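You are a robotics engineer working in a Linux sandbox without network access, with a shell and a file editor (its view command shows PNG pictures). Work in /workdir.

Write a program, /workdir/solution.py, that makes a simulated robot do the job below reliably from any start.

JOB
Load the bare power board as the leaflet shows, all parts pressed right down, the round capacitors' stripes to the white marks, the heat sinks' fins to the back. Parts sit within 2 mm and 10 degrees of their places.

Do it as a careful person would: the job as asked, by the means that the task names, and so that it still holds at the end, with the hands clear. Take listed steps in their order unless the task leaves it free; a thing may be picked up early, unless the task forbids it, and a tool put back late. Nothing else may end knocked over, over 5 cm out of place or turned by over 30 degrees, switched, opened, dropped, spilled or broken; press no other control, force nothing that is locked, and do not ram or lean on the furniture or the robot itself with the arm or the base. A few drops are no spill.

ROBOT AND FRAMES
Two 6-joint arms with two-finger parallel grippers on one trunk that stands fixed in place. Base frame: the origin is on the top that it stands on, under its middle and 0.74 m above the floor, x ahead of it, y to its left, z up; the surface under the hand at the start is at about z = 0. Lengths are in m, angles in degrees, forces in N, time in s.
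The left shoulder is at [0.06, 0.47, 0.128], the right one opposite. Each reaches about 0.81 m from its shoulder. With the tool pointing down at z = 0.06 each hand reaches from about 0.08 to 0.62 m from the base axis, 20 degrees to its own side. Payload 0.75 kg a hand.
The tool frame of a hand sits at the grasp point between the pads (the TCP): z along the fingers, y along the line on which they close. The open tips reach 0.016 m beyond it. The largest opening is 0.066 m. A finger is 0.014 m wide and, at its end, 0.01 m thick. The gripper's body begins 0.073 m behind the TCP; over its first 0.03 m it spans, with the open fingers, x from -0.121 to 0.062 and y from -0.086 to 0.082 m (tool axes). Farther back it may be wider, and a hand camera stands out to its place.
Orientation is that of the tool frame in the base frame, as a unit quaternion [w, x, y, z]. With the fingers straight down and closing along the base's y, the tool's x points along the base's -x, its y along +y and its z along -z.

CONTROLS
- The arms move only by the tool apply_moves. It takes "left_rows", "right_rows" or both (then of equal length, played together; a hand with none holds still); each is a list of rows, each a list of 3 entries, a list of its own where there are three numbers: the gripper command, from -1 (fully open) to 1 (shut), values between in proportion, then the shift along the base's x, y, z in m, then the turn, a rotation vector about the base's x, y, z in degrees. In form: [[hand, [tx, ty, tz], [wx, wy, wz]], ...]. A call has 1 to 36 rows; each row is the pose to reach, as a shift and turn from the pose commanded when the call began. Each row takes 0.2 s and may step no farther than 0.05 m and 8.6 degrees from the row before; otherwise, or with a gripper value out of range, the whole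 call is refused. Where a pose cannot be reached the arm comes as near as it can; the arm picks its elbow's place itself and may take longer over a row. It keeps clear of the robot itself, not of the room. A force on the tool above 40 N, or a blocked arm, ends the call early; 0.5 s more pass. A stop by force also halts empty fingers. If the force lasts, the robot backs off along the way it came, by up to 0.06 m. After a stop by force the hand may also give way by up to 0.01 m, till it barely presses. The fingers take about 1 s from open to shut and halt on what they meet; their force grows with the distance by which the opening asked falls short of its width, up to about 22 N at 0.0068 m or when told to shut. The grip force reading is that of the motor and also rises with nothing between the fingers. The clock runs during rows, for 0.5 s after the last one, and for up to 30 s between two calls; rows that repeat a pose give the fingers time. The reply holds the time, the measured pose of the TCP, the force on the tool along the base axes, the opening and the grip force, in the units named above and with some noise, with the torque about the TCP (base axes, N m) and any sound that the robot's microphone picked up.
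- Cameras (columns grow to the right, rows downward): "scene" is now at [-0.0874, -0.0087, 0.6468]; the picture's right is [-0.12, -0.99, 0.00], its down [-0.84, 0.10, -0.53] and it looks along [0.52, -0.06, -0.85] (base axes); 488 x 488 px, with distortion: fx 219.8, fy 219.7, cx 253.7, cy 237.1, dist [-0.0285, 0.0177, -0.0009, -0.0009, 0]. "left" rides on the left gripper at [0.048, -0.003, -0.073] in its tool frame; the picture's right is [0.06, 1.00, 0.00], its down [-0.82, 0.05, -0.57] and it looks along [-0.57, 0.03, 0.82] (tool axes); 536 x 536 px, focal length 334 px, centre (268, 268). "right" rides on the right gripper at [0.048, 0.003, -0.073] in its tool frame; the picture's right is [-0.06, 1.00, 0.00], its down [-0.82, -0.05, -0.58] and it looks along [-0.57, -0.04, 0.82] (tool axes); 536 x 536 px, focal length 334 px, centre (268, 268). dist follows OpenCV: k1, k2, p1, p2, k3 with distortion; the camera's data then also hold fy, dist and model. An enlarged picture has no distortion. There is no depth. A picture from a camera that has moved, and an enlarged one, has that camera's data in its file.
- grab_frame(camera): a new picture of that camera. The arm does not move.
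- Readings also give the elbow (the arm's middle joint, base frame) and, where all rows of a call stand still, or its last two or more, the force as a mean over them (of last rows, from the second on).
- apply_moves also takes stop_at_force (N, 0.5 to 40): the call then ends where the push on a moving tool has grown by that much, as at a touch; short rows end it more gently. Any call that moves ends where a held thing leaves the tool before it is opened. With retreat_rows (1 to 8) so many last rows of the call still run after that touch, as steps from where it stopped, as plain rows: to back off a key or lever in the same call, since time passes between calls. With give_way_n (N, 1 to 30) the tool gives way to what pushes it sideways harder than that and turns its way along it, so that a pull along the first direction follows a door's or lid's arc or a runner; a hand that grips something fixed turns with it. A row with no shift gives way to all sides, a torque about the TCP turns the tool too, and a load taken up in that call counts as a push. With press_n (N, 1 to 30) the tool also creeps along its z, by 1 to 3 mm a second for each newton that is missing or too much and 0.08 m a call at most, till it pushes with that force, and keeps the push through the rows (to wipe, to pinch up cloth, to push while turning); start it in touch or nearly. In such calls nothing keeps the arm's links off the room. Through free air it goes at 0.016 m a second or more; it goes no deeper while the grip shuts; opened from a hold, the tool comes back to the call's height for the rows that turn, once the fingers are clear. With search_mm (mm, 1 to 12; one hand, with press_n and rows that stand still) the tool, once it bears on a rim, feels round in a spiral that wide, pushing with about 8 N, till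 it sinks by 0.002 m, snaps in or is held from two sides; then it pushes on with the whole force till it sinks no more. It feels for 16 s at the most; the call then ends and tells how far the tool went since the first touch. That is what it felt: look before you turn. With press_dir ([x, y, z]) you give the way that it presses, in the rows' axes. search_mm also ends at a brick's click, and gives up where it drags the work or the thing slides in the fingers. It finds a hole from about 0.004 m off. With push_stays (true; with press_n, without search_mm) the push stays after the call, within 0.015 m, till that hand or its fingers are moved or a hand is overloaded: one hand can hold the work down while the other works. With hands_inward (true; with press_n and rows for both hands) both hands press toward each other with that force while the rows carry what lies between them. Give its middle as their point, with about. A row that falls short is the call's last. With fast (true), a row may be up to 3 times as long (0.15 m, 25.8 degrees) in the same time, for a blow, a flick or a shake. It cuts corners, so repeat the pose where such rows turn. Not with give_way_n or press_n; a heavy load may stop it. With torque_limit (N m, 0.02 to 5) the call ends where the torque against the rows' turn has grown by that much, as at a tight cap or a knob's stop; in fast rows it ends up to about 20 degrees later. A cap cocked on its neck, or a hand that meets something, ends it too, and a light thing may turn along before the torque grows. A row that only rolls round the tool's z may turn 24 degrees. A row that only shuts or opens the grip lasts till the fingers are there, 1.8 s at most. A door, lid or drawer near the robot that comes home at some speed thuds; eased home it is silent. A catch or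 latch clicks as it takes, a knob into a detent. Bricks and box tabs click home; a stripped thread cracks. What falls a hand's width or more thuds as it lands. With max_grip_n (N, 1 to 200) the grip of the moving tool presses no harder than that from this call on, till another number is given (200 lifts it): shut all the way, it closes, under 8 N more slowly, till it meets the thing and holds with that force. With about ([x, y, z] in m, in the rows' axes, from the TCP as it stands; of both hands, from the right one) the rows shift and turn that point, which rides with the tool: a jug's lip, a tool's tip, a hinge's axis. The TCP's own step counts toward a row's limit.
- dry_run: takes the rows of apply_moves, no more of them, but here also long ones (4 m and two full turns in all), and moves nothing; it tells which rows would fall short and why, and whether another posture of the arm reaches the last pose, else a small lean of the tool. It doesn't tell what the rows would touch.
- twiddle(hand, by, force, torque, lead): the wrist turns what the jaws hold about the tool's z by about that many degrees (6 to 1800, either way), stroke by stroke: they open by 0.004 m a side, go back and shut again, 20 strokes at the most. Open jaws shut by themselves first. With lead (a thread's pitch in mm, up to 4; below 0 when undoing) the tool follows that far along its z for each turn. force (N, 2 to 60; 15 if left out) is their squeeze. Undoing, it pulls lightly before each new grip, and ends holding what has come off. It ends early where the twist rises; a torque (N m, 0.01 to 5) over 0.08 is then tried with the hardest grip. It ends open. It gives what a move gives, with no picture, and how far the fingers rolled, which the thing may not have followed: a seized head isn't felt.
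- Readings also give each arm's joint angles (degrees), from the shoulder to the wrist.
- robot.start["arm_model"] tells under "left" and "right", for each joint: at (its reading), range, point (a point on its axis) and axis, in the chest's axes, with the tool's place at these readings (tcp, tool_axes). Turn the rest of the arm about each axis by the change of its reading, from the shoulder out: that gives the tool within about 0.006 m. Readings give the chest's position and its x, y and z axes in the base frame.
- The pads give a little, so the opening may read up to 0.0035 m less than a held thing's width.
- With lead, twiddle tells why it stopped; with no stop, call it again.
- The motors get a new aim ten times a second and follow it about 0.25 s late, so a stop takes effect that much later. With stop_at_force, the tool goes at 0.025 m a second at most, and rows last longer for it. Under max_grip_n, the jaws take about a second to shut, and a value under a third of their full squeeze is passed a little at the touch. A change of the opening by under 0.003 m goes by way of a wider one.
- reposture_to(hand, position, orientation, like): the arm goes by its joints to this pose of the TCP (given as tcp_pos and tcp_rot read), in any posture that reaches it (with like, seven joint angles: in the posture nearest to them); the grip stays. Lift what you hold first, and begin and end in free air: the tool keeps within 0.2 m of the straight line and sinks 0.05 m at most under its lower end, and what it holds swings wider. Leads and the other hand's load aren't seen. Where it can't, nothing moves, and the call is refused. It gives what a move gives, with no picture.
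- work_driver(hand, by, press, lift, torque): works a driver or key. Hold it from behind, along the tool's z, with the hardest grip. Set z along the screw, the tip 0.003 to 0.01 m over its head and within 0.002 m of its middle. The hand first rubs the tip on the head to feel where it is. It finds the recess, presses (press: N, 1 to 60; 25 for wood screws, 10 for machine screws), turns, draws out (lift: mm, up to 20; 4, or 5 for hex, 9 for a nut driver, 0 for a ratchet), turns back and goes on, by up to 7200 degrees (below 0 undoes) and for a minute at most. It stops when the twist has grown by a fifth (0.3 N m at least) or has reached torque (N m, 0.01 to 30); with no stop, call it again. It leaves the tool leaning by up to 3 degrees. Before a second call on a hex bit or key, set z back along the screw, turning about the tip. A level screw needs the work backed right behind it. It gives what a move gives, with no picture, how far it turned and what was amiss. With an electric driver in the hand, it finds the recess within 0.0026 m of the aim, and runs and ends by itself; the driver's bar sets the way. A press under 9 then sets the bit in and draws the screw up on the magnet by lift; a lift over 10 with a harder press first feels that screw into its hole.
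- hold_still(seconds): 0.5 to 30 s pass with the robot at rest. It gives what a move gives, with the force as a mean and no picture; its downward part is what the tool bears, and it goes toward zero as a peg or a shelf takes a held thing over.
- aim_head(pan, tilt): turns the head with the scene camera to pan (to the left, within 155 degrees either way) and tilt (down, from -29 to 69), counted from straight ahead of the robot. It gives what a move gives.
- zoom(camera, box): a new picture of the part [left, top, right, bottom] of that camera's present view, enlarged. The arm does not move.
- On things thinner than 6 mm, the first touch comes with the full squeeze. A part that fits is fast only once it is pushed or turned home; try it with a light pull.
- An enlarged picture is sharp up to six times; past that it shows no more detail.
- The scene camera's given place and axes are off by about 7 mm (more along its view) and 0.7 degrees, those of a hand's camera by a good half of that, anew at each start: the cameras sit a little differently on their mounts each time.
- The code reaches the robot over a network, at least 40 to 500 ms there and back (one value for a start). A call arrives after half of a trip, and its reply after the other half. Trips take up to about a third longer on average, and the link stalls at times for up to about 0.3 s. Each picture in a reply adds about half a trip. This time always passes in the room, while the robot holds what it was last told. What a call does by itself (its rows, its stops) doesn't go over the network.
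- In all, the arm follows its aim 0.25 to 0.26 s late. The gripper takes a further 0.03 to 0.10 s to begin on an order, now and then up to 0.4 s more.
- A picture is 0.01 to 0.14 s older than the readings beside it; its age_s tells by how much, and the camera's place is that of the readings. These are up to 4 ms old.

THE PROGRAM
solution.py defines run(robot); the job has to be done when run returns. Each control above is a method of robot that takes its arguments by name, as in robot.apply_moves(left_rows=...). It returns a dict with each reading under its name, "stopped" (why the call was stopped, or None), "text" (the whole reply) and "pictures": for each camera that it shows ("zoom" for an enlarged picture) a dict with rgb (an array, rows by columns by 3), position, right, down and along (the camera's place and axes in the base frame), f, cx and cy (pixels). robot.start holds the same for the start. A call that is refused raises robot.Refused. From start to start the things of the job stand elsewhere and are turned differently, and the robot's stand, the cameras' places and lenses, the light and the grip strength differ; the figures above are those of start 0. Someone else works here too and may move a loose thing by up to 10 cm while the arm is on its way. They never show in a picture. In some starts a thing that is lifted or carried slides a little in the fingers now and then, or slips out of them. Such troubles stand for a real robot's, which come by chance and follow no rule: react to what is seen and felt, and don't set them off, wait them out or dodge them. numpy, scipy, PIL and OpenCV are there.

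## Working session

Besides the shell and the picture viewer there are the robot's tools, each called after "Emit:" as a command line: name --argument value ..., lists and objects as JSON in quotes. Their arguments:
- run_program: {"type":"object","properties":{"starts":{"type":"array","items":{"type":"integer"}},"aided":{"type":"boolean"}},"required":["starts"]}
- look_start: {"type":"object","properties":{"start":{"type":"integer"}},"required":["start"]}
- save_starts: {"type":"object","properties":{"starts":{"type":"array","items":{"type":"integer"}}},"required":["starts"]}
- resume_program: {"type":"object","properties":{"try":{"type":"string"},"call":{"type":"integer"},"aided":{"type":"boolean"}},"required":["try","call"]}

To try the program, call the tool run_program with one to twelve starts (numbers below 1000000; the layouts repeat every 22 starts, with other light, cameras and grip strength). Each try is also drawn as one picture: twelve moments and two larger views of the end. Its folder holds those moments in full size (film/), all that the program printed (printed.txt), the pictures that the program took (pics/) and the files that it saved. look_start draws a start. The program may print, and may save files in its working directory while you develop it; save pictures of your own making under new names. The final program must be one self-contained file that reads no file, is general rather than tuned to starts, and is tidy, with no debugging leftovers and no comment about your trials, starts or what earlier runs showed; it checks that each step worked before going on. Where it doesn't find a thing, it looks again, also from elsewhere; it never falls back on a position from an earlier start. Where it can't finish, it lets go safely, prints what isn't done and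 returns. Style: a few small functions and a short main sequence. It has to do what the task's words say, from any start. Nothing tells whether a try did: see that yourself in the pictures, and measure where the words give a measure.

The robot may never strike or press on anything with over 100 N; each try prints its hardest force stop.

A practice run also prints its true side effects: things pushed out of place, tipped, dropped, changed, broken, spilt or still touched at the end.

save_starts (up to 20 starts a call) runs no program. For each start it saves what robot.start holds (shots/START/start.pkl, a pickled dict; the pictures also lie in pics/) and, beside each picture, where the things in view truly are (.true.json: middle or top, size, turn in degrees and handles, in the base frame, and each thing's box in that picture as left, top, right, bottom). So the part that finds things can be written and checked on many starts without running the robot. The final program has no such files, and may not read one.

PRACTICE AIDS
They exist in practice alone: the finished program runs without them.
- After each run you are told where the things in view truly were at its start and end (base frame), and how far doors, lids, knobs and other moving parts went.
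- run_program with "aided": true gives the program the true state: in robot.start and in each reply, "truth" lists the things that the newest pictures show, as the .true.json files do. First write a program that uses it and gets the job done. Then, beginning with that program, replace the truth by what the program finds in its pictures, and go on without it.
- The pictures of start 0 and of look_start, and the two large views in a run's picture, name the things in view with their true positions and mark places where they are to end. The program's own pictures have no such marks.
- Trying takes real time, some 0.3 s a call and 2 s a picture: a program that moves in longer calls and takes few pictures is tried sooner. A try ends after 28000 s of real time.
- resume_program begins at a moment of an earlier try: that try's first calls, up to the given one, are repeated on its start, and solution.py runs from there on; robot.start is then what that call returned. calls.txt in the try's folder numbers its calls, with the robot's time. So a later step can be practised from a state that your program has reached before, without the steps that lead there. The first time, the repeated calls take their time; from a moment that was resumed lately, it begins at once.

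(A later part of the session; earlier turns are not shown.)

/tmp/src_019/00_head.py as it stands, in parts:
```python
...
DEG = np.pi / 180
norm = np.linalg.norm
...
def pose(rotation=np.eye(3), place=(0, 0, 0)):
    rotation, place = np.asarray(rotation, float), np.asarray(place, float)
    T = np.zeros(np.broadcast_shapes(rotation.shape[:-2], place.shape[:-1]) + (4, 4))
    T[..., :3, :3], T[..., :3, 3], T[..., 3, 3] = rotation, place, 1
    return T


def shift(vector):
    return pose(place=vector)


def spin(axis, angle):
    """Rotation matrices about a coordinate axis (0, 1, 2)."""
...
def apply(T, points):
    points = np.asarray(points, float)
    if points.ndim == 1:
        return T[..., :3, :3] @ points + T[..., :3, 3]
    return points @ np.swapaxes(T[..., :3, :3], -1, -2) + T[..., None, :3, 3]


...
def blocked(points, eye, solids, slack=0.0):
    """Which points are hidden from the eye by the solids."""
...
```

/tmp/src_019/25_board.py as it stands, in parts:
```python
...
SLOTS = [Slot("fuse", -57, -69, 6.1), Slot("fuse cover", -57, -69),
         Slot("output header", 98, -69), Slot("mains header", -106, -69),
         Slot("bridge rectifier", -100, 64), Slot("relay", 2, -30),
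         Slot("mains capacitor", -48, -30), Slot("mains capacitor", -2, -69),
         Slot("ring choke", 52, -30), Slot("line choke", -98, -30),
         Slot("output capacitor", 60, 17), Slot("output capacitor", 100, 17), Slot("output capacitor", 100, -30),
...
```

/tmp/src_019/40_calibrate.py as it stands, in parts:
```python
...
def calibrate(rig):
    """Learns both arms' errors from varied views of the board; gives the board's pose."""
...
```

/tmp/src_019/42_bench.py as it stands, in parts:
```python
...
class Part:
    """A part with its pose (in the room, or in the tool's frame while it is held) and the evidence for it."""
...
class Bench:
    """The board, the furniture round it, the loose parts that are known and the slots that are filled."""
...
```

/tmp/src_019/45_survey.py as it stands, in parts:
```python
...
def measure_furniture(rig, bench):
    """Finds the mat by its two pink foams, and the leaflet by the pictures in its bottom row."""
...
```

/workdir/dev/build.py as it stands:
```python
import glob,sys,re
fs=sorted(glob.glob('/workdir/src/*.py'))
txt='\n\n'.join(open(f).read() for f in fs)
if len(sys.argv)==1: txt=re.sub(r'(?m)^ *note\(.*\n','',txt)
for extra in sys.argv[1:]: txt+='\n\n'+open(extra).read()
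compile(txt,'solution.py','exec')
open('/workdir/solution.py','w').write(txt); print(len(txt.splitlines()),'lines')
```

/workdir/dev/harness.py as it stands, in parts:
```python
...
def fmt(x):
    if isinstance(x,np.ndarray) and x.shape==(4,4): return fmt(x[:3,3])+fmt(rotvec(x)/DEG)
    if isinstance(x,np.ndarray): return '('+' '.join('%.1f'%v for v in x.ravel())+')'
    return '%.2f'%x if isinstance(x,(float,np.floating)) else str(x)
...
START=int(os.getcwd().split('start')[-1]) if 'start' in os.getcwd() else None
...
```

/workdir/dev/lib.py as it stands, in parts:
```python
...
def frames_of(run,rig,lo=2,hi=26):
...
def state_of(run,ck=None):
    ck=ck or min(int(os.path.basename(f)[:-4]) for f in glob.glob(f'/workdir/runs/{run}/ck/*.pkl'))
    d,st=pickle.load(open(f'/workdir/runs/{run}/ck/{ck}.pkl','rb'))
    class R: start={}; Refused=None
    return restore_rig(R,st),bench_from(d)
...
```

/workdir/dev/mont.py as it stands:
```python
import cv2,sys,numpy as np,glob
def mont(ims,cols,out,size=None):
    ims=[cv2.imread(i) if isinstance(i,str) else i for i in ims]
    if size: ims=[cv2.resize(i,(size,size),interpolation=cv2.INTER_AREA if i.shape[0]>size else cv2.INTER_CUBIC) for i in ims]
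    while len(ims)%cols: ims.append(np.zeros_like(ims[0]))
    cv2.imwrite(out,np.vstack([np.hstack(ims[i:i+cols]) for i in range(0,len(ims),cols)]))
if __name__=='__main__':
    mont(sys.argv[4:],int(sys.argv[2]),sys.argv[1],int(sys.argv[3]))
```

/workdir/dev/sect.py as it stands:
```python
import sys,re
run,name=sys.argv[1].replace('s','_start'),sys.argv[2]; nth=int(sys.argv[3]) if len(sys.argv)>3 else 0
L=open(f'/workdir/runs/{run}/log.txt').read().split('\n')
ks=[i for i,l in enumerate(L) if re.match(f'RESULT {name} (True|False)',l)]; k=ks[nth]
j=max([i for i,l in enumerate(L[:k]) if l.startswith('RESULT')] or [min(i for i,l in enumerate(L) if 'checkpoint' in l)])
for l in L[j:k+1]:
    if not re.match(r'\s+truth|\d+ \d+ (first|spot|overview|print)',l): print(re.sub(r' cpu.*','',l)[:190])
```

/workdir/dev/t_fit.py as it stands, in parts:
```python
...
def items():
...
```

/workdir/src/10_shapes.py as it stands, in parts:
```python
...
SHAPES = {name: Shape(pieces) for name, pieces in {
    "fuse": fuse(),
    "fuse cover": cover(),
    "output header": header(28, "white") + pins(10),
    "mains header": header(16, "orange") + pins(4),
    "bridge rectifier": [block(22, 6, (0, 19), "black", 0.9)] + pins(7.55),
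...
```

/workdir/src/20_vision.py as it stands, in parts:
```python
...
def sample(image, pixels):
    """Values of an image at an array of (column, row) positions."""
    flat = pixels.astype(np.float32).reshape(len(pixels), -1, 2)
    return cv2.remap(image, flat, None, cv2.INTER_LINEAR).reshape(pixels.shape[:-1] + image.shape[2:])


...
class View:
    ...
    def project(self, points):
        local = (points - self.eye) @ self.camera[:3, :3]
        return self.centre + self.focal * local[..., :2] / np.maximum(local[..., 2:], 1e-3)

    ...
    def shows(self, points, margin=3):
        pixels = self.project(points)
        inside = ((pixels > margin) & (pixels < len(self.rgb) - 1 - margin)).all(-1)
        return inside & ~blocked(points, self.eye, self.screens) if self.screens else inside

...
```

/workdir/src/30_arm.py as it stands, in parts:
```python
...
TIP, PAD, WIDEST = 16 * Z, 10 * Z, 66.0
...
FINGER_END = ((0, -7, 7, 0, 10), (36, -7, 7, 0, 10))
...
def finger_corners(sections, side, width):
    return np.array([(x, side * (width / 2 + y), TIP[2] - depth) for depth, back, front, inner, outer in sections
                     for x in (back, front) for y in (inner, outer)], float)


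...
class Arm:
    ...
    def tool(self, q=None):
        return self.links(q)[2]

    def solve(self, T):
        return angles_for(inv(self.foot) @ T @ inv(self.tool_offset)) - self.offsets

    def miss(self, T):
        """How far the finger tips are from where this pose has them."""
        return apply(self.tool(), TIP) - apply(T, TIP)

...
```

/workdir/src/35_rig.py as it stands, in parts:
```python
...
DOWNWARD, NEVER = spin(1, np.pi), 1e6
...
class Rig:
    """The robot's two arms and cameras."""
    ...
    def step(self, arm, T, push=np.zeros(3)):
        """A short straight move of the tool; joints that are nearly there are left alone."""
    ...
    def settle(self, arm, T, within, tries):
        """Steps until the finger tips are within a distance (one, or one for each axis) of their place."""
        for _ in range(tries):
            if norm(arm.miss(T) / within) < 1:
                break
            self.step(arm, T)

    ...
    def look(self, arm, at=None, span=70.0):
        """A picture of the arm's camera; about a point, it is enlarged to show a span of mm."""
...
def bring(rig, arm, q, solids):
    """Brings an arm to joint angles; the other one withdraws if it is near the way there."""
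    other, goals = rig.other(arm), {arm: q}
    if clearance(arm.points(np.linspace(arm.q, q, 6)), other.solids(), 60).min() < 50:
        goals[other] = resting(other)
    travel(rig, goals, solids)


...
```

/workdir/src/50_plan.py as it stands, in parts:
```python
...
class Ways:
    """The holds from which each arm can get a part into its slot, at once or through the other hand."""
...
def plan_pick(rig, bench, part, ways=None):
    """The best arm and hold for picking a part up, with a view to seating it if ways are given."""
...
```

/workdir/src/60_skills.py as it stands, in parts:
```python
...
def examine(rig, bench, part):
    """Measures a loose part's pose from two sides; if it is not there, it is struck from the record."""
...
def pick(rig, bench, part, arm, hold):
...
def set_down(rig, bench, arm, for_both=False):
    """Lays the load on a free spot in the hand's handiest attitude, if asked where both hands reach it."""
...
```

```bash
cd /workdir/dev; python3 - <<'E'
from lib import *
for run in ('025_start5','025_start16','025_start4'):
    rig,b=state_of(run); print(run,b.mat[:2,3],b.board[:2,3]); print('; '.join(f'{p.name[:9]} {(p.middle-b.mat[:3,3]).round().astype(int)} {p.score:.0f}' for p in b.loose))
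E
cd ..; python3 dev/sect.py 025s4 fuse | head -30;  python3 dev/sect.py 025s5 "ring choke" | head -24;  python3 dev/sect.py 025s5 "heat sink" 1 | head -24
```

```text
025_start5 [350.21  19.14] [357.21  28.14]
fuse [ 107 -173   18] 16; ring chok [-183   20    6] 64; fuse [-132   30   22] 5; main tran [-196  278   20] 104; reservoir [-193  169   13] 60; fuse [-27 177  12] 11; heat sink [-151 -381   14] 60; output he [-143 -296   12] 59; fuse [ -90 -212   18] 34; mains cap [ 192 -257    6] 73; output ca [  26 -154   15] 86; output he [  49 -136   16] 8; line chok [-184  319   13] 93; mains hea [ 34 443  12] 52; heat sink [ 95 301  30] 85; output ca [ -3 300  28] 58; bridge re [153 334  10] 54; standby t [ -28 -486   15] 52; output he [-150 -355   15] 30; mains cap [-147 -235   13] 75; output ca [  63 -467   13] 69; fuse cove [-71 399  22] 78; output he [-136  392   15] 21; output he [-154  423   19] 29; mains cap [-178  506   16] 22
025_start16 [358.62  15.97] [356.62  13.97]
fuse [-138   32   22] 7; fuse [-138   55   22] 7; mains cap [  94 -219   24] 57; reservoir [-118  146   21] 20; bridge re [-168  287    8] 26; fuse [-62 178  13] 15; fuse [ 12 176  11] 30; standby t [ 178 -266   10] 58; output ca [   0 -214   28] 43; output he [ 160 -404   14] 58; mains hea [ 90 114  22] 8; mains cap [-210 -219    6] 61; output he [169 192   9] 12; heat sink [ 96 300  30] 119; line chok [-151  354   16] 113; reservoir [-153  424   20] 64; output ca [ -1 302  28] 69; ring chok [-194 -285    7] 65; heat sink [-166 -344   14] 99; mains cap [102 464  15] 15; output he [-177  505    8] 9; fuse cove [-145  388   16] 9; fuse cove [-117  418   19] 89; relay [ -67 -499    9] 49
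025_start4 [345.64 115.68] [344.64 112.68]
line chok [149   2  16] 125; mains cap [ -96 -216   25] 24; relay [-227 -212    9] 49; output ca [  -1 -216   28] 56; reservoir [-198  188   18] 69; output ca [ -1 300  27] 69; fuse [130 224  10] 14; reservoir [-38 500  13] 49; fuse cove [-72 358  22] 74; main tran [ 58 459  23] 53; bridge re [ 27 477   7] 24; mains hea [ -7 440  12] 57; heat sink [-150  381   31] 14; heat sink [144 336  27] 89; standby t [ -60 -474   15] 29; ring chok [-157 -429   14] 51; heat sink [-160 -363   23] 86; output he [-146  410   19] 9; output he [ -17 -441   13] 65; output ca [   7 -478    8] 57
133 496 checkpoint ==== filled 0 loose 20
137 510 examine fuse 10 0.41 at (474.5 354.0 12.5) moved (-1.8 0.5 4.3) (3.2 9.1 1.1)
164 571 examine fuse 20 0.49 at (442.3 90.5 50.8) moved (-7.3 8.6 2.5) (-80.9 29.0 146.2)
184 616 examine fuse 60 0.69 at (169.8 189.9 2.4) moved (0.0 -0.3 -0.3) (18.8 -91.3 -10.9)
184 616 room fuse (169.8 189.9 2.4)(78.5 -53.6 -56.2)
186 627 again fuse 39 0.79 at (170.7 189.5 2.7) moved (0.9 -0.4 0.3) (0.2 0.0 0.6)
190 634 reached (-0.1 -0.3 -8.4) (-5.2 10.2 37.9)
the fingers did not get round the fuse; trying again
190 634 checkpoint ==== filled 0 loose 20
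195 645 examine fuse 60 0.68 at (170.4 190.2 3.6) moved (-0.5 0.7 1.8) (24.5 -0.7 177.0)
195 645 room fuse (170.4 190.2 3.6)(77.7 -54.1 -54.3)
197 654 again fuse 36 0.75 at (170.3 190.2 3.5) moved (-0.1 0.0 -0.0) (0.1 0.1 -0.0)
199 659 reached (-0.4 0.6 -0.0) (1.0 -0.8 3.8)
200 660 pinch fuse 5.10 6.30 (0.5 -0.8 -1.0)(0.0 0.0 -0.0)
202 662 inspect fuse 31 0.80 at (-7.8 -0.3 13.0) moved (-0.3 -0.3 -0.3) (0.0 2.2 -0.9)
210 684 examine fuse 56 0.67 at (213.6 36.8 11.3) moved (0.0 0.1 0.2) (1.6 -0.8 0.5)
210 684 pick fuse 5.16 left (0.1 1.0 -0.0) (0.0 0.0 1.0) (0.0 -1.0 0.0) (0.0 4.2 -0.0)
212 692 again fuse 40 0.80 at (213.9 36.7 11.4) moved (0.3 -0.0 0.1) (0.1 0.2 -0.7)
214 696 reached (-0.4 0.0 -1.1) (0.7 -1.2 3.6)
215 698 pinch fuse 5.10 6.30 (0.4 -0.4 0.2)(0.1 0.0 0.0)
217 700 inspect fuse 31 0.79 at (1.2 -0.2 12.2) moved (0.8 -0.2 -2.3) (0.0 1.2 -0.4)
220 705 inspect fuse 30 0.80 at (1.2 -0.2 12.1) moved (0.0 -0.0 -0.1) (-0.0 -0.1 -0.0)
222 710 above (-0.1 0.3 8.1)(-0.0 -0.1 0.0) off 0.4 8.1 F (0.0 -0.5 3.9) w 5.1
223 711 down (0.8 -0.5 5.3)(-0.1 -0.2 -0.1) off 0.9 5.3 F (0.1 0.0 6.5) w 5.0
224 712 pushed (0.8 -0.5 4.9)(0.2 -0.1 -0.1) off 0.9 4.9 F (-1.6 2.4 4.6) w 5.0
225 714 pushed (0.7 -0.5 4.7)(0.1 0.0 -0.1) off 0.9 4.7 F (-0.2 -1.9 7.1) w 5.0
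226 723 reply stopped in row 2 (left hand): it sank and bears again, or is held from two sides; the commanded pose is now the measured one ['the left tool went since the first touch: [0.0, 0
228 726 felt (-0.5 -0.5 1.2)(0.2 -0.5 -0.1) off 0.8 1.4 F (-1.2 1.5 -3.5) w 5.0
229 727 home (-0.5 -0.5 0.9)(-0.0 0.3 -0.0) off 0.7 1.0 F (-4.4 5.2 7.5) w 5.0
230 727 inspect fuse 30 0.82 at (0.8 -0.3 11.7) moved (-0.3 -0.1 -0.4) (0.0 1.6 -0.2)
RESULT mains capacitor True 1708 69
1076 1708 checkpoint ==== filled 6 loose 21
1080 1716 examine ring choke 91 0.54 at (167.1 38.8 6.6) moved (0.6 0.4 4.3) (3.1 -4.3 0.1)
1080 1716 pick ring choke 11.98 right (0.1 1.0 -0.0) (-1.0 0.0 0.0) (-0.0 -1.0 -0.0) (0.0 3.0 1.5)
1083 1731 again ring choke 44 0.55 at (167.0 39.2 6.7) moved (-0.1 0.4 0.1) (0.2 1.0 -0.3)
1089 1738 reached (-1.3 -0.9 -3.2) (-2.1 -0.7 9.6)
the fingers did not get round the ring choke; trying again
1089 1738 checkpoint ==== filled 6 loose 21
1094 1752 examine ring choke 81 0.54 at (166.8 38.7 6.5) moved (-0.3 0.8 1.9) (-0.3 -0.0 -0.0)
1094 1752 pick ring choke 12.58 right (-0.0 1.0 -0.1) (-1.0 0.0 0.0) (-0.0 -1.0 -0.0) (0.0 0.0 -2.5)
1097 1767 again ring choke 43 0.54 at (166.8 39.4 6.7) moved (-0.0 0.7 0.2) (-0.3 -0.1 -0.1)
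1102 1772 reached (-0.4 -1.3 -6.8) (-0.7 -1.5 16.8)
the fingers did not get round the ring choke; trying again
1102 1772 checkpoint ==== filled 6 loose 21
1108 1791 examine ring choke 98 0.58 at (167.3 38.9 6.2) moved (-0.3 0.8 1.8) (-0.1 -0.6 0.2)
1108 1791 pick ring choke 11.72 right (0.0 1.0 -0.1) (-1.0 0.0 0.0) (-0.0 -1.0 -0.0) (0.0 0.0 -2.5)
1111 1806 again ring choke 47 0.57 at (166.9 39.5 6.4) moved (-0.4 0.6 0.2) (-0.3 0.1 -0.3)
1113 1809 reached (-0.2 -0.3 -0.6) (0.7 2.8 9.1)
1114 1810 pinch ring choke 20.80 22.40 (0.7 -0.1 0.6)(-0.2 0.3 0.1)
1116 1812 inspect ring choke 43 0.56 at (15.2 0.1 11.0) moved (-1.6 0.1 0.5) (0.4 0.7 0.7)
1116 1812 pass 4.31 (-0.0 -1.0 0.0) (-0.0 0.0 -1.0) (-0.0 0.0 12.5)
1119 1821 inspect ring choke 40 0.55 at (15.2 0.3 10.8) moved (0.1 0.1 -0.1) (-0.6 0.3 0.0)
1120 1821 again ring choke 66 0.86 at (339.5 -153.7 138.8) moved (0.5 -1.1 0.3) (-0.4 0.0 0.1)
1125 1828 reached (0.2 -1.9 -0.9) (-1.4 5.4 0.2)
RESULT heat sink True 2446 57
1489 2446 checkpoint ==== filled 14 loose 13
1493 2455 examine heat sink 150 0.62 at (198.8 -360.6 15.1) moved (-0.0 -0.4 1.0) (2.1 1.3 0.3)
1493 2455 room heat sink (213.8 -360.7 17.6)(-70.4 -69.8 68.4)
1495 2465 again heat sink 104 0.71 at (198.9 -360.6 15.0) moved (0.1 -0.0 -0.0) (-1.9 -0.7 0.2)
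1501 2472 reached (-2.7 0.7 -2.7) (4.4 -1.9 7.9)
the fingers did not get round the heat sink; trying again
1501 2472 checkpoint ==== filled 14 loose 13
1506 2482 examine heat sink 194 0.68 at (198.5 -361.2 15.1) moved (-0.3 -0.2 1.6) (3.6 2.9 0.3)
1506 2482 room heat sink (213.4 -361.3 17.6)(-70.6 -69.6 68.7)
1508 2492 again heat sink 102 0.69 at (198.8 -360.8 15.0) moved (0.3 0.5 -0.1) (-1.8 -0.8 0.3)
1514 2499 reached (-1.5 -0.1 -0.3) (3.6 0.8 -0.8)
1515 2500 pinch heat sink 0.00 16.50 (2.4 0.6 0.9)(-0.1 -0.1 -0.1)
the fingers missed the heat sink; trying again
1515 2500 checkpoint ==== filled 14 loose 13
1526 2525 examine heat sink 186 0.62 at (180.4 -349.2 13.0) moved (0.0 0.0 0.7) (-1.2 0.1 -0.1)
1526 2525 pick heat sink 9.93 right (0.1 -1.0 -0.2) (1.0 -0.0 0.0) (0.0 0.7 0.7) (-0.0 -1.7 16.7)
1528 2539 again heat sink 85 0.62 at (180.7 -349.0 12.9) moved (0.3 0.1 -0.1) (-0.1 -0.2 -0.3)
1533 2545 reached (-0.9 0.6 0.5) (4.0 1.4 -2.1)
1534 2546 pinch heat sink 44.80 46.00 (0.9 -0.6 -0.6)(-0.0 -0.1 -0.0)
1536 2548 inspect heat sink 89 0.68 at (-4.0 0.0 12.3) moved (-0.9 0.0 1.4) (-0.9 -2.4 -0.6)
1536 2548 pass 5.86 (-0.0 -1.0 0.0) (-0.0 0.0 -1.0) (0.0 2.0 16.0)
1539 2555 inspect heat sink 99 0.71 at (-4.1 0.0 12.4) moved (-0.1 0.0 0.1) (0.2 -1.0 0.3)
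1540 2555 again heat sink 104 0.74 at (265.8 -246.6 163.1) moved (0.7 -1.8 0.8) (1.5 1.3 0.9)
```

```bash
cd /workdir; cat > dev/exp12.py <<'E'
def run(robot):
    rig=Rig(robot); bench=Bench(calibrate(rig)); measure_furniture(rig,bench); m=bench.mat[:3,3]
    a=rig.arms[0]
    where={5:(503,353,10),16:(192,303,8)}[START]
    part=Part('bridge rectifier',shift(where)@shift(-SHAPES['bridge rectifier'].middle)); bench.loose.append(part)
    examine(rig,bench,part)
    _,arm,hold=plan_pick(rig,bench,part,Ways(rig,bench,SLOTS[4]) if START==5 else None)
    try: pick(rig,bench,part,arm,hold); print('picked'); set_down(rig,bench,arm)
    except Trouble as e:
        print(e); T=arm.tool(); print('tool',T,'opening',arm.width)
        for side in (-1,1): print('tip corners from mat',apply(T,finger_corners(FINGER_END[:1],side,arm.width))-m)
        v=rig.look(arm,part.middle,110); cv2.imwrite('blocked.png',v.rgb[...,::-1])
        rig.step(arm,shift(60*Z)@arm.tool())
    R=spin(2,-90*DEG)@DOWNWARD; a.opening=0
    def at(x,y,z): return pose(R,m+(x,y,z))@shift(-TIP)
    for y,xs in {5:((240,range(124,181,3)),),16:((230,range(-124,-181,-3)),)}[START]:
        bring(rig,a,a.solve(at(xs[0],y,70)),bench.no_go)
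        for x in xs:
            rig.settle(a,at(x,y,24),1,3)
            for z in (12,5,-3):
                rig.step(a,at(x,y,z))
                if a.miss(at(x,y,z))[2]>2: break
            print('probe',x,fmt(apply(a.tool(),TIP)-m),fmt(a.force),flush=True)
            rig.step(a,at(x,y,24))
    rig.step(a,shift(60*Z)@a.tool())
E
python3 dev/build.py dev/exp12.py dev/harness.py
```

```text
2382 lines
```

Emit:
run_program --starts '[5,16]' --aided true

```text
start 5: the program ran to its end; ended at 201 s after 152 calls; force stops 0; side effects: none; picture: runs/026_start5/film.png
truly, at the start (base frame, m): bare power board middle [0.358, 0.022, 0.026], turned 99.0 degrees; main transformer middle [0.157, 0.294, 0.017], turned -75.0 degrees; standby transformer middle [0.319, -0.47, 0.012], turned 64.0 degrees; output capacitor middle [0.375, -0.142, 0.015], turned -177.0 degrees; output capacitor middle [0.411, -0.452, 0.015], turned 85.0 degrees; output capacitor middle [0.35, 0.315, 0.025], turned -90.0 degrees; line choke middle [0.171, 0.337, 0.013], turned -173.0 degrees; ring choke middle [0.167, 0.038, 0.007], turned -168.0 degrees; mains capacitor middle [0.539, -0.244, 0.006], turned 108.0 degrees; mains capacitor middle [0.204, -0.219, 0.013], turned 70.0 degrees; relay middle [0.506, -0.178, 0.018], turned -90.0 degrees; output header middle [0.206, -0.277, 0.012], turned -10.0 degrees; heat sink middle [0.199, -0.364, 0.015], turned 89.0 degrees; reservoir capacitor middle [0.161, 0.184, 0.012], turned -119.0 degrees; reservoir capacitor middle [0.196, 0.435, 0.019], turned -90.0 degrees; ceramic fuse middle [0.259, -0.196, 0.018], turned -167.0 degrees
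truly, at the end (base frame, m): bare power board middle [0.358, 0.022, 0.026], turned 99.0 degrees; main transformer middle [0.157, 0.294, 0.017], turned -75.0 degrees; output capacitor middle [0.375, -0.142, 0.015], turned -177.0 degrees; output capacitor middle [0.411, -0.452, 0.015], turned 85.0 degrees; output capacitor middle [0.35, 0.315, 0.025], turned -90.0 degrees; line choke middle [0.171, 0.337, 0.013], turned -173.0 degrees; ring choke middle [0.167, 0.038, 0.007], turned -168.0 degrees; mains capacitor middle [0.539, -0.244, 0.006], turned 108.0 degrees; mains capacitor middle [0.204, -0.219, 0.013], turned 70.0 degrees; relay middle [0.506, -0.178, 0.018], turned -90.0 degrees; bridge rectifier middle [0.495, 0.347, 0.018], turned 1.0 degrees; mains header middle [0.39, 0.456, 0.012], turned 66.0 degrees; output header middle [0.206, -0.277, 0.012], turned -10.0 degrees; heat sink middle [0.421, 0.313, 0.023], turned -91.0 degrees; heat sink middle [0.199, -0.364, 0.015], turned 89.0 degrees; reservoir capacitor middle [0.161, 0.184, 0.012], turned -119.0 degrees

start 16: the program ran to its end; ended at 200 s after 151 calls; force stops 1, the hardest at 40 N; side effects: none; picture: runs/026_start16/film.png
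truly, at the start (base frame, m): bare power board middle [0.35, 0.015, 0.026], turned -90.0 degrees; main transformer middle [0.44, 0.475, 0.02], turned 31.0 degrees; standby transformer middle [0.527, -0.251, 0.01], turned 70.0 degrees; output capacitor middle [0.35, -0.2, 0.025], turned -90.0 degrees; output capacitor middle [0.309, -0.486, 0.008], turned 58.0 degrees; output capacitor middle [0.35, 0.315, 0.025], turned -90.0 degrees; line choke middle [0.203, 0.368, 0.016], turned 75.0 degrees; ring choke middle [0.158, -0.267, 0.007], turned 127.0 degrees; mains capacitor middle [0.445, -0.2, 0.022], turned -90.0 degrees; mains capacitor middle [0.141, -0.2, 0.006], turned 156.0 degrees; relay middle [0.283, -0.484, 0.011], turned -18.0 degrees; bridge rectifier middle [0.185, 0.303, 0.009], turned -43.0 degrees; mains header middle [0.541, 0.241, 0.005], turned 43.0 degrees; output header middle [0.508, -0.389, 0.012], turned 24.0 degrees; reservoir capacitor middle [0.233, 0.163, 0.02], turned -172.0 degrees; reservoir capacitor middle [0.196, 0.439, 0.019], turned -90.0 degrees
truly, at the end (base frame, m): bare power board middle [0.35, 0.015, 0.026], turned -90.0 degrees; main transformer middle [0.44, 0.475, 0.02], turned 31.0 degrees; standby transformer middle [0.527, -0.251, 0.01], turned 70.0 degrees; output capacitor middle [0.35, -0.2, 0.025], turned -90.0 degrees; output capacitor middle [0.309, -0.486, 0.008], turned 58.0 degrees; output capacitor middle [0.35, 0.315, 0.025], turned -90.0 degrees; line choke middle [0.203, 0.368, 0.016], turned 75.0 degrees; ring choke middle [0.158, -0.267, 0.007], turned 127.0 degrees; mains capacitor middle [0.445, -0.2, 0.022], turned -90.0 degrees; mains capacitor middle [0.141, -0.2, 0.006], turned 156.0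 degrees; relay middle [0.283, -0.484, 0.011], turned -18.0 degrees; bridge rectifier middle [0.185, 0.303, 0.009], turned -43.0 degrees; mains header middle [0.541, 0.241, 0.005], turned 43.0 degrees; output header middle [0.508, -0.389, 0.012], turned 24.0 degrees; heat sink middle [0.447, 0.315, 0.028], turned -90.0 degrees; reservoir capacitor middle [0.233, 0.163, 0.02], turned -172.0 degrees
```

```bash
cd /workdir; for s in 5 16; do grep -v "^     truth" runs/026_start$s/log.txt | cut -c1-200 | tail -n +2; done; python3 -c "
import cv2,numpy as np
cv2.imwrite('/tmp/m.png',np.hstack([cv2.imread(f'/workdir/runs/026_start{s}/blocked.png') for s in (5,16)]))"
```

```text
41 85 furniture (350.3 19.0) 2
43 88 first bridge rectifier 52 0.81 at (504.5 353.2 8.2) moved (1.5 0.2 -1.8) (34.6 107.9 106.1)
45 94 examine bridge rectifier 60 0.75 at (502.7 352.9 11.3) moved (-1.8 -0.4 3.1) (-2.2 2.9 -0.4)
47 100 again bridge rectifier 54 0.82 at (502.5 352.8 11.2) moved (-0.1 -0.1 -0.1) (-0.4 0.1 0.0)
49 103 reached (0.1 0.9 -0.7) (1.6 -0.5 2.7)
50 104 pinch bridge rectifier 21.10 22.00 (0.1 -0.8 0.2)(-0.1 0.1 -0.2)
52 105 inspect bridge rectifier 45 0.82 at (0.3 -0.4 15.6) moved (0.2 -0.4 0.4) (0.7 -1.4 -0.4)
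picked
probe 124 (123.7 240.5 16.0) (-0.2 1.5 15.0)
probe 127 (128.0 240.4 15.8) (1.7 0.0 14.8)
probe 130 (130.4 239.6 16.2) (-2.3 0.5 14.3)
probe 133 (133.8 239.8 8.2) (1.5 -0.8 9.8)
probe 136 (137.1 240.9 8.2) (2.4 -0.3 13.3)
probe 139 (139.4 240.1 8.3) (0.6 0.0 12.2)
probe 142 (141.8 240.4 8.1) (-1.5 0.1 13.1)
probe 145 (144.9 240.2 8.1) (1.4 -0.2 9.1)
probe 148 (147.7 240.3 8.0) (1.8 -1.1 11.2)
probe 151 (150.3 240.8 8.4) (-11.1 4.9 6.7)
probe 154 (153.1 240.5 8.2) (-13.0 6.8 6.1)
probe 157 (156.9 240.0 8.2) (-2.9 0.9 6.9)
probe 160 (160.3 240.1 8.0) (1.1 -0.8 10.8)
probe 163 (163.6 239.5 8.2) (-0.5 -0.4 10.4)
probe 166 (165.2 239.4 8.3) (1.2 -1.1 12.0)
probe 169 (169.6 239.0 1.1) (0.8 -1.2 13.0)
probe 172 (171.1 240.0 1.3) (2.4 -0.8 13.5)
probe 175 (174.2 240.1 1.3) (-11.2 5.5 6.7)
probe 178 (177.2 242.0 1.4) (-10.4 4.9 8.1)
41 88 furniture (358.2 15.9) 1
43 90 first bridge rectifier 47 0.79 at (191.5 303.7 5.3) moved (-0.5 0.7 -2.7) (-60.2 -119.5 99.4)
45 95 examine bridge rectifier 58 0.66 at (191.7 303.5 8.4) moved (0.2 -0.2 3.1) (102.9 135.9 54.3)
47 100 again bridge rectifier 37 0.68 at (192.0 303.4 8.4) moved (0.3 -0.1 0.0) (0.1 0.0 -0.1)
49 103 reply stopped in row 2 (left hand): the force on the tool passed its limit at 40 N (the readings are from after the stop); the commanded pose is now the measured one ['stopped in row 2 (left ha
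a move was stopped (stopped in row 2 (left hand): the force on the tool passed its limit at 40 N (the readings are from after the stop); the commanded pose is now the measured one)
tool [[ -0.97  -0.    -0.26 197.73]
 [ -0.     1.    -0.   302.7 ]
 [  0.26  -0.    -0.97  25.02]
 [  0.     0.     0.     1.  ]] opening 40.099999999999994
tip corners from mat [[-157.81  266.7     7.8 ]
 [-157.8   256.7     7.83]
 [-171.33  266.69   11.44]
 [-171.32  256.69   11.47]]
tip corners from mat [[-157.85  306.8     7.69]
 [-157.86  316.8     7.66]
 [-171.37  306.79   11.33]
 [-171.38  316.79   11.3 ]]
probe -124 (-123.6 229.8 16.0) (-0.4 0.4 15.8)
probe -127 (-126.7 229.6 15.9) (-2.9 2.1 19.8)
probe -130 (-129.8 230.0 15.8) (-3.7 4.3 23.4)
probe -133 (-132.4 230.1 15.6) (-2.3 3.0 21.0)
probe -136 (-136.1 229.4 8.0) (-2.4 1.8 20.2)
probe -139 (-138.6 229.4 7.9) (-1.8 0.2 19.2)
probe -142 (-142.0 229.6 8.0) (-2.1 5.4 20.4)
probe -145 (-144.7 229.5 7.9) (0.0 -0.6 15.1)
probe -148 (-147.5 229.4 7.9) (-1.1 4.0 18.3)
probe -151 (-149.9 229.1 7.7) (-1.6 1.3 19.4)
probe -154 (-152.9 229.3 7.9) (-1.4 0.9 17.8)
probe -157 (-156.1 228.8 7.6) (-0.8 2.6 21.5)
probe -160 (-160.1 229.4 7.8) (-2.2 2.9 20.4)
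probe -163 (-161.7 228.2 7.9) (-1.2 0.9 15.1)
probe -166 (-165.7 229.3 7.6) (-2.3 2.9 19.1)
probe -169 (-168.7 229.7 7.8) (-3.5 3.6 24.0)
probe -172 (-171.7 230.2 0.7) (-3.0 4.3 23.8)
probe -175 (-174.7 229.9 0.8) (-2.6 3.6 23.3)
probe -178 (-177.2 229.9 0.9) (-1.3 5.3 25.9)[ WARN:0@0.020] global loadsave.cpp:275 findDecoder imread_('/workdir/runs/026_start5/blocked.png'): can't open/read file: check file path/integrity
Traceback (most recent call last):
  File "<string>", line 3, in <module>
    cv2.imwrite('/tmp/m.png',np.hstack([cv2.imread(f'/workdir/runs/026_start{s}/blocked.png') for s in (5,16)]))
                             ~~~~~~~~~^^^^^^^^^^^^^^^^^^^^^^^^^^^^^^^^^^^^^^^^^^^^^^^^^^^^^^^^^^^^^^^^^^^^^^^^^
ValueError: all the input arrays must have same number of dimensions, but the array at index 0 has 1 dimension(s) and the array at index 1 has 3 dimension(s)
```

View /tmp/m.png

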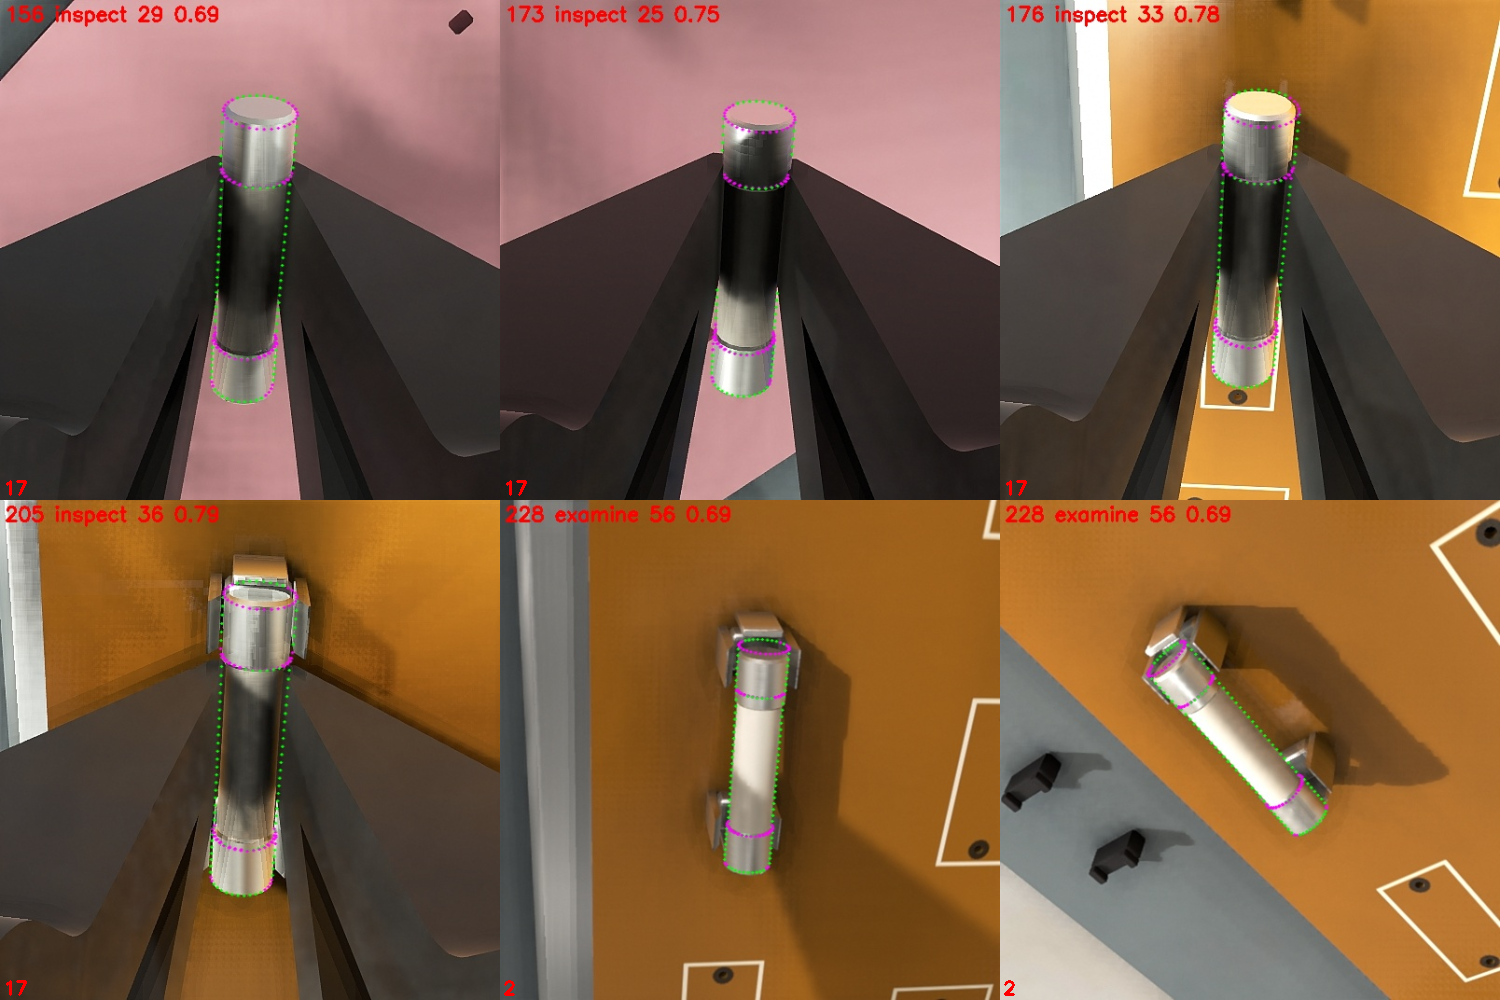

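View /workdir/runs/025_start5/film/06_1000s.png

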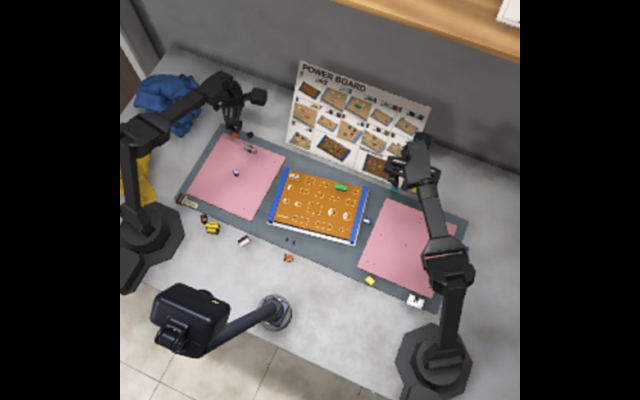

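```bash
cd /workdir/dev; python3 t12.py 025s5:454 025s5:467 025s5:478 && cp /tmp/m.png /tmp/m1.png; python3 show.py 500 1 026s5:47:again; python3 -c "
import cv2,numpy as np
cv2.imwrite('/tmp/m2.png',np.hstack([cv2.imread('/tmp/m1.png')[:,:1000],cv2.imread('/tmp/m.png')]))"
```

```text
452 959 pick bridge rectifier 8.79 left (0.0 1.0 0.0) (1.0 -0.0 0.0) (-0.0 -1.0 0.0) (-0.0 5.0 9.5)
  tool z [-0.01  0.01 -1.  ] y [-0.81  0.59  0.02] span 21.999999999978 part z 7.4 13.7 hover 0.36479044
   tip z [9.3 9.2 9.3 9.1] mat x [170.  178.1 161.8 169.9]
   tip z [ 9.8 10.   9.8  9.9] mat x [144.2 136.1 135.9 127.8]
465 979 pick bridge rectifier 9.43 left (0.0 1.0 -0.1) (1.0 -0.0 0.0) (-0.0 -1.0 0.0) (-0.0 5.0 9.5)
  tool z [-0.03 -0.05 -1.  ] y [-0.81  0.59  0.  ] span 21.999999999978 part z 7.5 14.5 hover 0.55084944
   tip z [ 9.6  9.6 10.4 10.4] mat x [169.6 177.7 161.4 169.5]
   tip z [ 9.6  9.6 10.4 10.4] mat x [143.7 135.7 135.5 127.4]
476 1000 pick bridge rectifier 9.12 left (-0.0 1.0 -0.0) (1.0 -0.0 0.0) (-0.0 -1.0 0.0) (-0.0 5.0 9.5)
  tool z [-0.02 -0.05 -1.  ] y [-0.81  0.59 -0.02] span 21.999999999978 part z 7.2 14.5 hover 0.20472431
   tip z [ 9.7  9.8 10.5 10.6] mat x [170.  178.  161.7 169.8]
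   tip z [ 9.2  9.1 10.   9.8] mat x [144.1 136.  135.9 127.8]
```

View /tmp/m2.png

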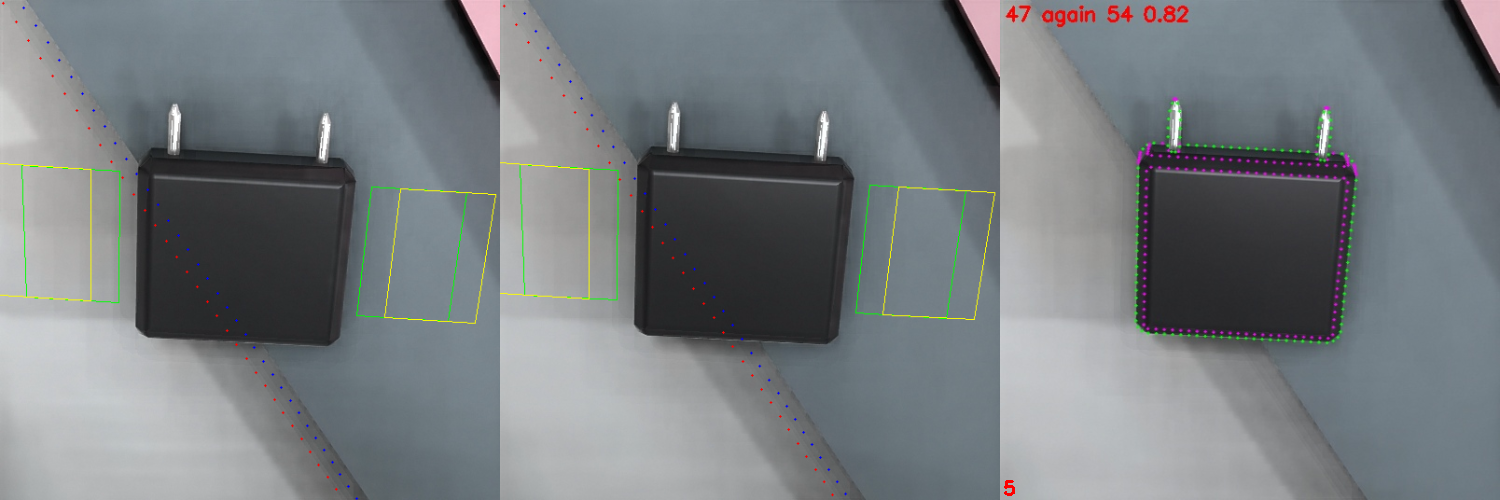

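```bash
cd /workdir/dev; cat > t16.py <<'E'
from lib import *
def frames(run,rig,lo,hi):
    fs=[f for f in sorted(glob.glob(f'/workdir/runs/{run}/pics/*.json')) if 'zoom' not in f and 'scene' not in f][lo:hi]
    return list(zip(['right' in f for f in fs],frames_of(run,rig,lo,hi)))
if __name__=='__main__':
  for run in sorted(glob.glob('/workdir/runs/019_start*')+glob.glob('/workdir/runs/025_start*')):
    run=os.path.basename(run)
    if not glob.glob(f'/workdir/runs/{run}/ck/*'): continue
    rig,b=state_of(run); F=frames(run,rig,2,30)
    P={'board':apply(b.board,[(x,y,0) for x in range(-110,110,7) for y in range(-80,80,7)]),
       'mat':apply(b.mat,[(x,y,7) for x in (-150,-145,-140,140,145,150) for y in range(-400,400,7)]),
       'foam':apply(b.mat,[(x,s*y,15) for x in range(-110,110,9) for y in range(195,405,9) for s in (-1,1)])}
    for right in (0,1):
        out=[]
        for k,p in P.items():
            c=[]
            for r,v in F:
                if r==right:
                    ok=v.shows(p)
                    if ok.sum()>40: c.append(np.median(sample(v.rgb,v.project(p[ok])),0))
            c=np.array(c,float); l=np.log(c[:,[0,2]]/c[:,1:2]); out.append(f'{k} G{np.median(c[:,1]):4.0f}±{c[:,1].std():2.0f} r{np.median(l,0)[0]:5.2f} b{np.median(l,0)[1]:5.2f} ±{np.median(abs(l-np.median(l,0))):.2f}')
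        print(run[:3],run[9:].rjust(2),'LR'[right],' | '.join(out))
E
python3 t16.py
```

```text
Traceback (most recent call last):
  File "/workdir/dev/t16.py", line 21, in <module>
    c=np.array(c,float); l=np.log(c[:,[0,2]]/c[:,1:2]); out.append(f'{k} G{np.median(c[:,1]):4.0f}±{c[:,1].std():2.0f} r{np.median(l,0)[0]:5.2f} b{np.median(l,0)[1]:5.2f} ±{np.median(abs(l-np.median(l,0))):.2f}')
                                  ~^^^^^^^^^
IndexError: too many indices for array: array is 1-dimensional, but 2 were indexed
```

```bash
cd /workdir/dev; sed -i 's/            c=np.array(c,float);/            if not c: continue\n            c=np.array(c,float);/' t16.py; python3 t16.py
```

```text
019  1 L 
019  1 R 
019 12 L 
019 12 R 
019 13 L 
019 13 R 
019 19 L 
019 19 R 
019  3 L 
019  3 R 
019  5 L 
019  5 R 
019  6 L 
019  6 R 
019  7 L 
019  7 R 
025 13 L board G 116±15 r 0.47 b-1.19 ±0.03 | mat G 112±11 r-0.03 b-0.14 ±0.01 | foam G 142±16 r 0.36 b-0.12 ±0.01
025 13 R board G 122±14 r 0.44 b-0.91 ±0.06 | mat G 114±10 r-0.05 b 0.01 ±0.00 | foam G 127±10 r 0.35 b 0.03 ±0.01
025 16 L board G 149±10 r 0.38 b-1.00 ±0.02 | mat G 147±17 r-0.08 b 0.02 ±0.00 | foam G 156±25 r 0.30 b 0.04 ±0.01
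025 16 R board G 143± 6 r 0.37 b-0.99 ±0.04 | mat G 132± 6 r-0.08 b 0.01 ±0.00 | foam G 154±16 r 0.28 b 0.03 ±0.01
025 17 L board G 144±13 r 0.39 b-1.06 ±0.03 | mat G 144±11 r-0.08 b-0.01 ±0.00 | foam G 167±22 r 0.26 b 0.01 ±0.01
025 17 R board G 152±11 r 0.43 b-1.10 ±0.02 | mat G 142±12 r-0.02 b-0.03 ±0.00 | foam G 180±14 r 0.31 b-0.01 ±0.00
025  2 L board G 114±10 r 0.45 b-0.94 ±0.02 | mat G 110± 8 r-0.05 b-0.02 ±0.00 | foam G 147± 8 r 0.34 b 0.01 ±0.01
025  2 R board G 119±11 r 0.42 b-0.99 ±0.02 | mat G 112± 6 r-0.08 b-0.05 ±0.00 | foam G 139±11 r 0.32 b-0.03 ±0.01
025  4 L board G 136±35 r 0.42 b-1.02 ±0.04 | mat G 132±20 r-0.05 b-0.01 ±0.00 | foam G 158±16 r 0.30 b 0.01 ±0.01
025  4 R board G 148± 9 r 0.12 b-0.84 ±0.04 | mat G 144±10 r-0.34 b 0.15 ±0.00 | foam G 169±15 r 0.01 b 0.17 ±0.01
025  5 L board G 154±19 r 0.37 b-0.95 ±0.06 | mat G 152±17 r-0.09 b 0.06 ±0.00 | foam G 188±24 r 0.24 b 0.07 ±0.01
025  5 R board G 149±23 r 0.38 b-0.87 ±0.04 | mat G 136±16 r-0.06 b 0.03 ±0.01 | foam G 170±16 r 0.28 b 0.04 ±0.00
025  9 L board G 142±10 r 0.42 b-1.12 ±0.01 | mat G 133±16 r 0.04 b-0.16 ±0.10 | foam G 169±13 r 0.28 b-0.03 ±0.01
025  9 R board G 146±10 r 0.40 b-1.13 ±0.01 | mat G 134±11 r 0.10 b-0.22 ±0.18 | foam G 173±20 r 0.27 b-0.03 ±0.01
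```

```bash
cd /workdir/dev; cat > t17.py <<'E'
from t16 import *
for run in sorted(glob.glob('/workdir/runs/025_start*')):
    run=os.path.basename(run)
    if not glob.glob(f'/workdir/runs/{run}/ck/*'): continue
    rig,b=state_of(run); F=frames(run,rig,16,40); out=[]
    def edge(pts,n,z):
        rows=[]
        for r,v in F:
            p=apply(b.mat,np.c_[pts,np.full(len(pts),z)]); ok=v.shows(p,15)&(norm(p-v.eye,axis=1)<450)
            if ok.sum()<8: continue
            t=np.arange(-12,12.1,.25); L=p[ok][:,None]+t[:,None]*n; c=sample(v.rgb.astype(np.float32),v.project(L))
            prof=np.median(c[...,0],0); d=-np.gradient(cv2.GaussianBlur(prof[None],(0,0),2)[0]); k=d.argmax()
            s=(p[ok].mean(0)-v.eye); rows.append((s@n/-s[2],t[k]))
        rows=np.array(rows)
        if len(rows)<3: return '-'
        A=np.c_[np.ones(len(rows)),rows[:,0]]; x=np.linalg.lstsq(A,rows[:,1],rcond=None)[0]
        return f'{x[0]:5.1f}/{x[1]:4.1f}'
    for s in(1,-1):
        ys=s*np.arange(200,400,6.); xs=np.arange(-100,100,6.)
        out+=[edge(np.c_[ys*0+125,ys],X,15),edge(np.c_[ys*0-125,ys],-X,15),edge(np.c_[xs,xs*0+s*300+120],Y,15),edge(np.c_[xs,xs*0+s*300-120],-Y,15),'|']
    print(run[9:].rjust(2),*out)
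E
python3 t17.py
```

```text
13  -2.4/ 1.0   9.0/-24.9   0.8/-1.9  -0.5/ 0.6 |  -0.5/ 1.6   0.2/-0.4   0.2/-1.3 - |
16  -1.2/ 0.8   1.6/-3.8 -   0.5/ 0.8 |  -0.3/ 1.1   0.6/-1.1  -0.3/ 0.5   1.1/-0.2 |
17  -1.0/-0.0   0.9/ 0.4 -   0.2/-0.0 |   0.3/ 0.7   0.1/ 0.6  -0.7/-0.9 - |
 2   0.3/ 1.4  -0.2/ 1.1  -1.8/ 4.5   0.1/ 0.3 |  -5.6/11.0   2.1/ 2.4  -0.2/ 1.6   0.4/ 0.2 |
 4  -0.4/ 0.6   1.2/-0.7   0.2/-0.2   0.7/ 0.3 |  -0.9/ 0.1   1.4/-0.3  -1.1/ 0.2   1.5/-0.0 |
 5  -1.7/-0.0   2.5/ 0.0 -  -0.1/ 3.5 |   3.0/-4.2  -2.0/ 2.7  -0.5/ 1.4   0.4/ 0.9 |
 9  -2.5/ 1.7 - -  -0.1/ 2.2 |  -4.0/ 9.6  -0.2/-0.0  -0.2/-6.5 - |
```

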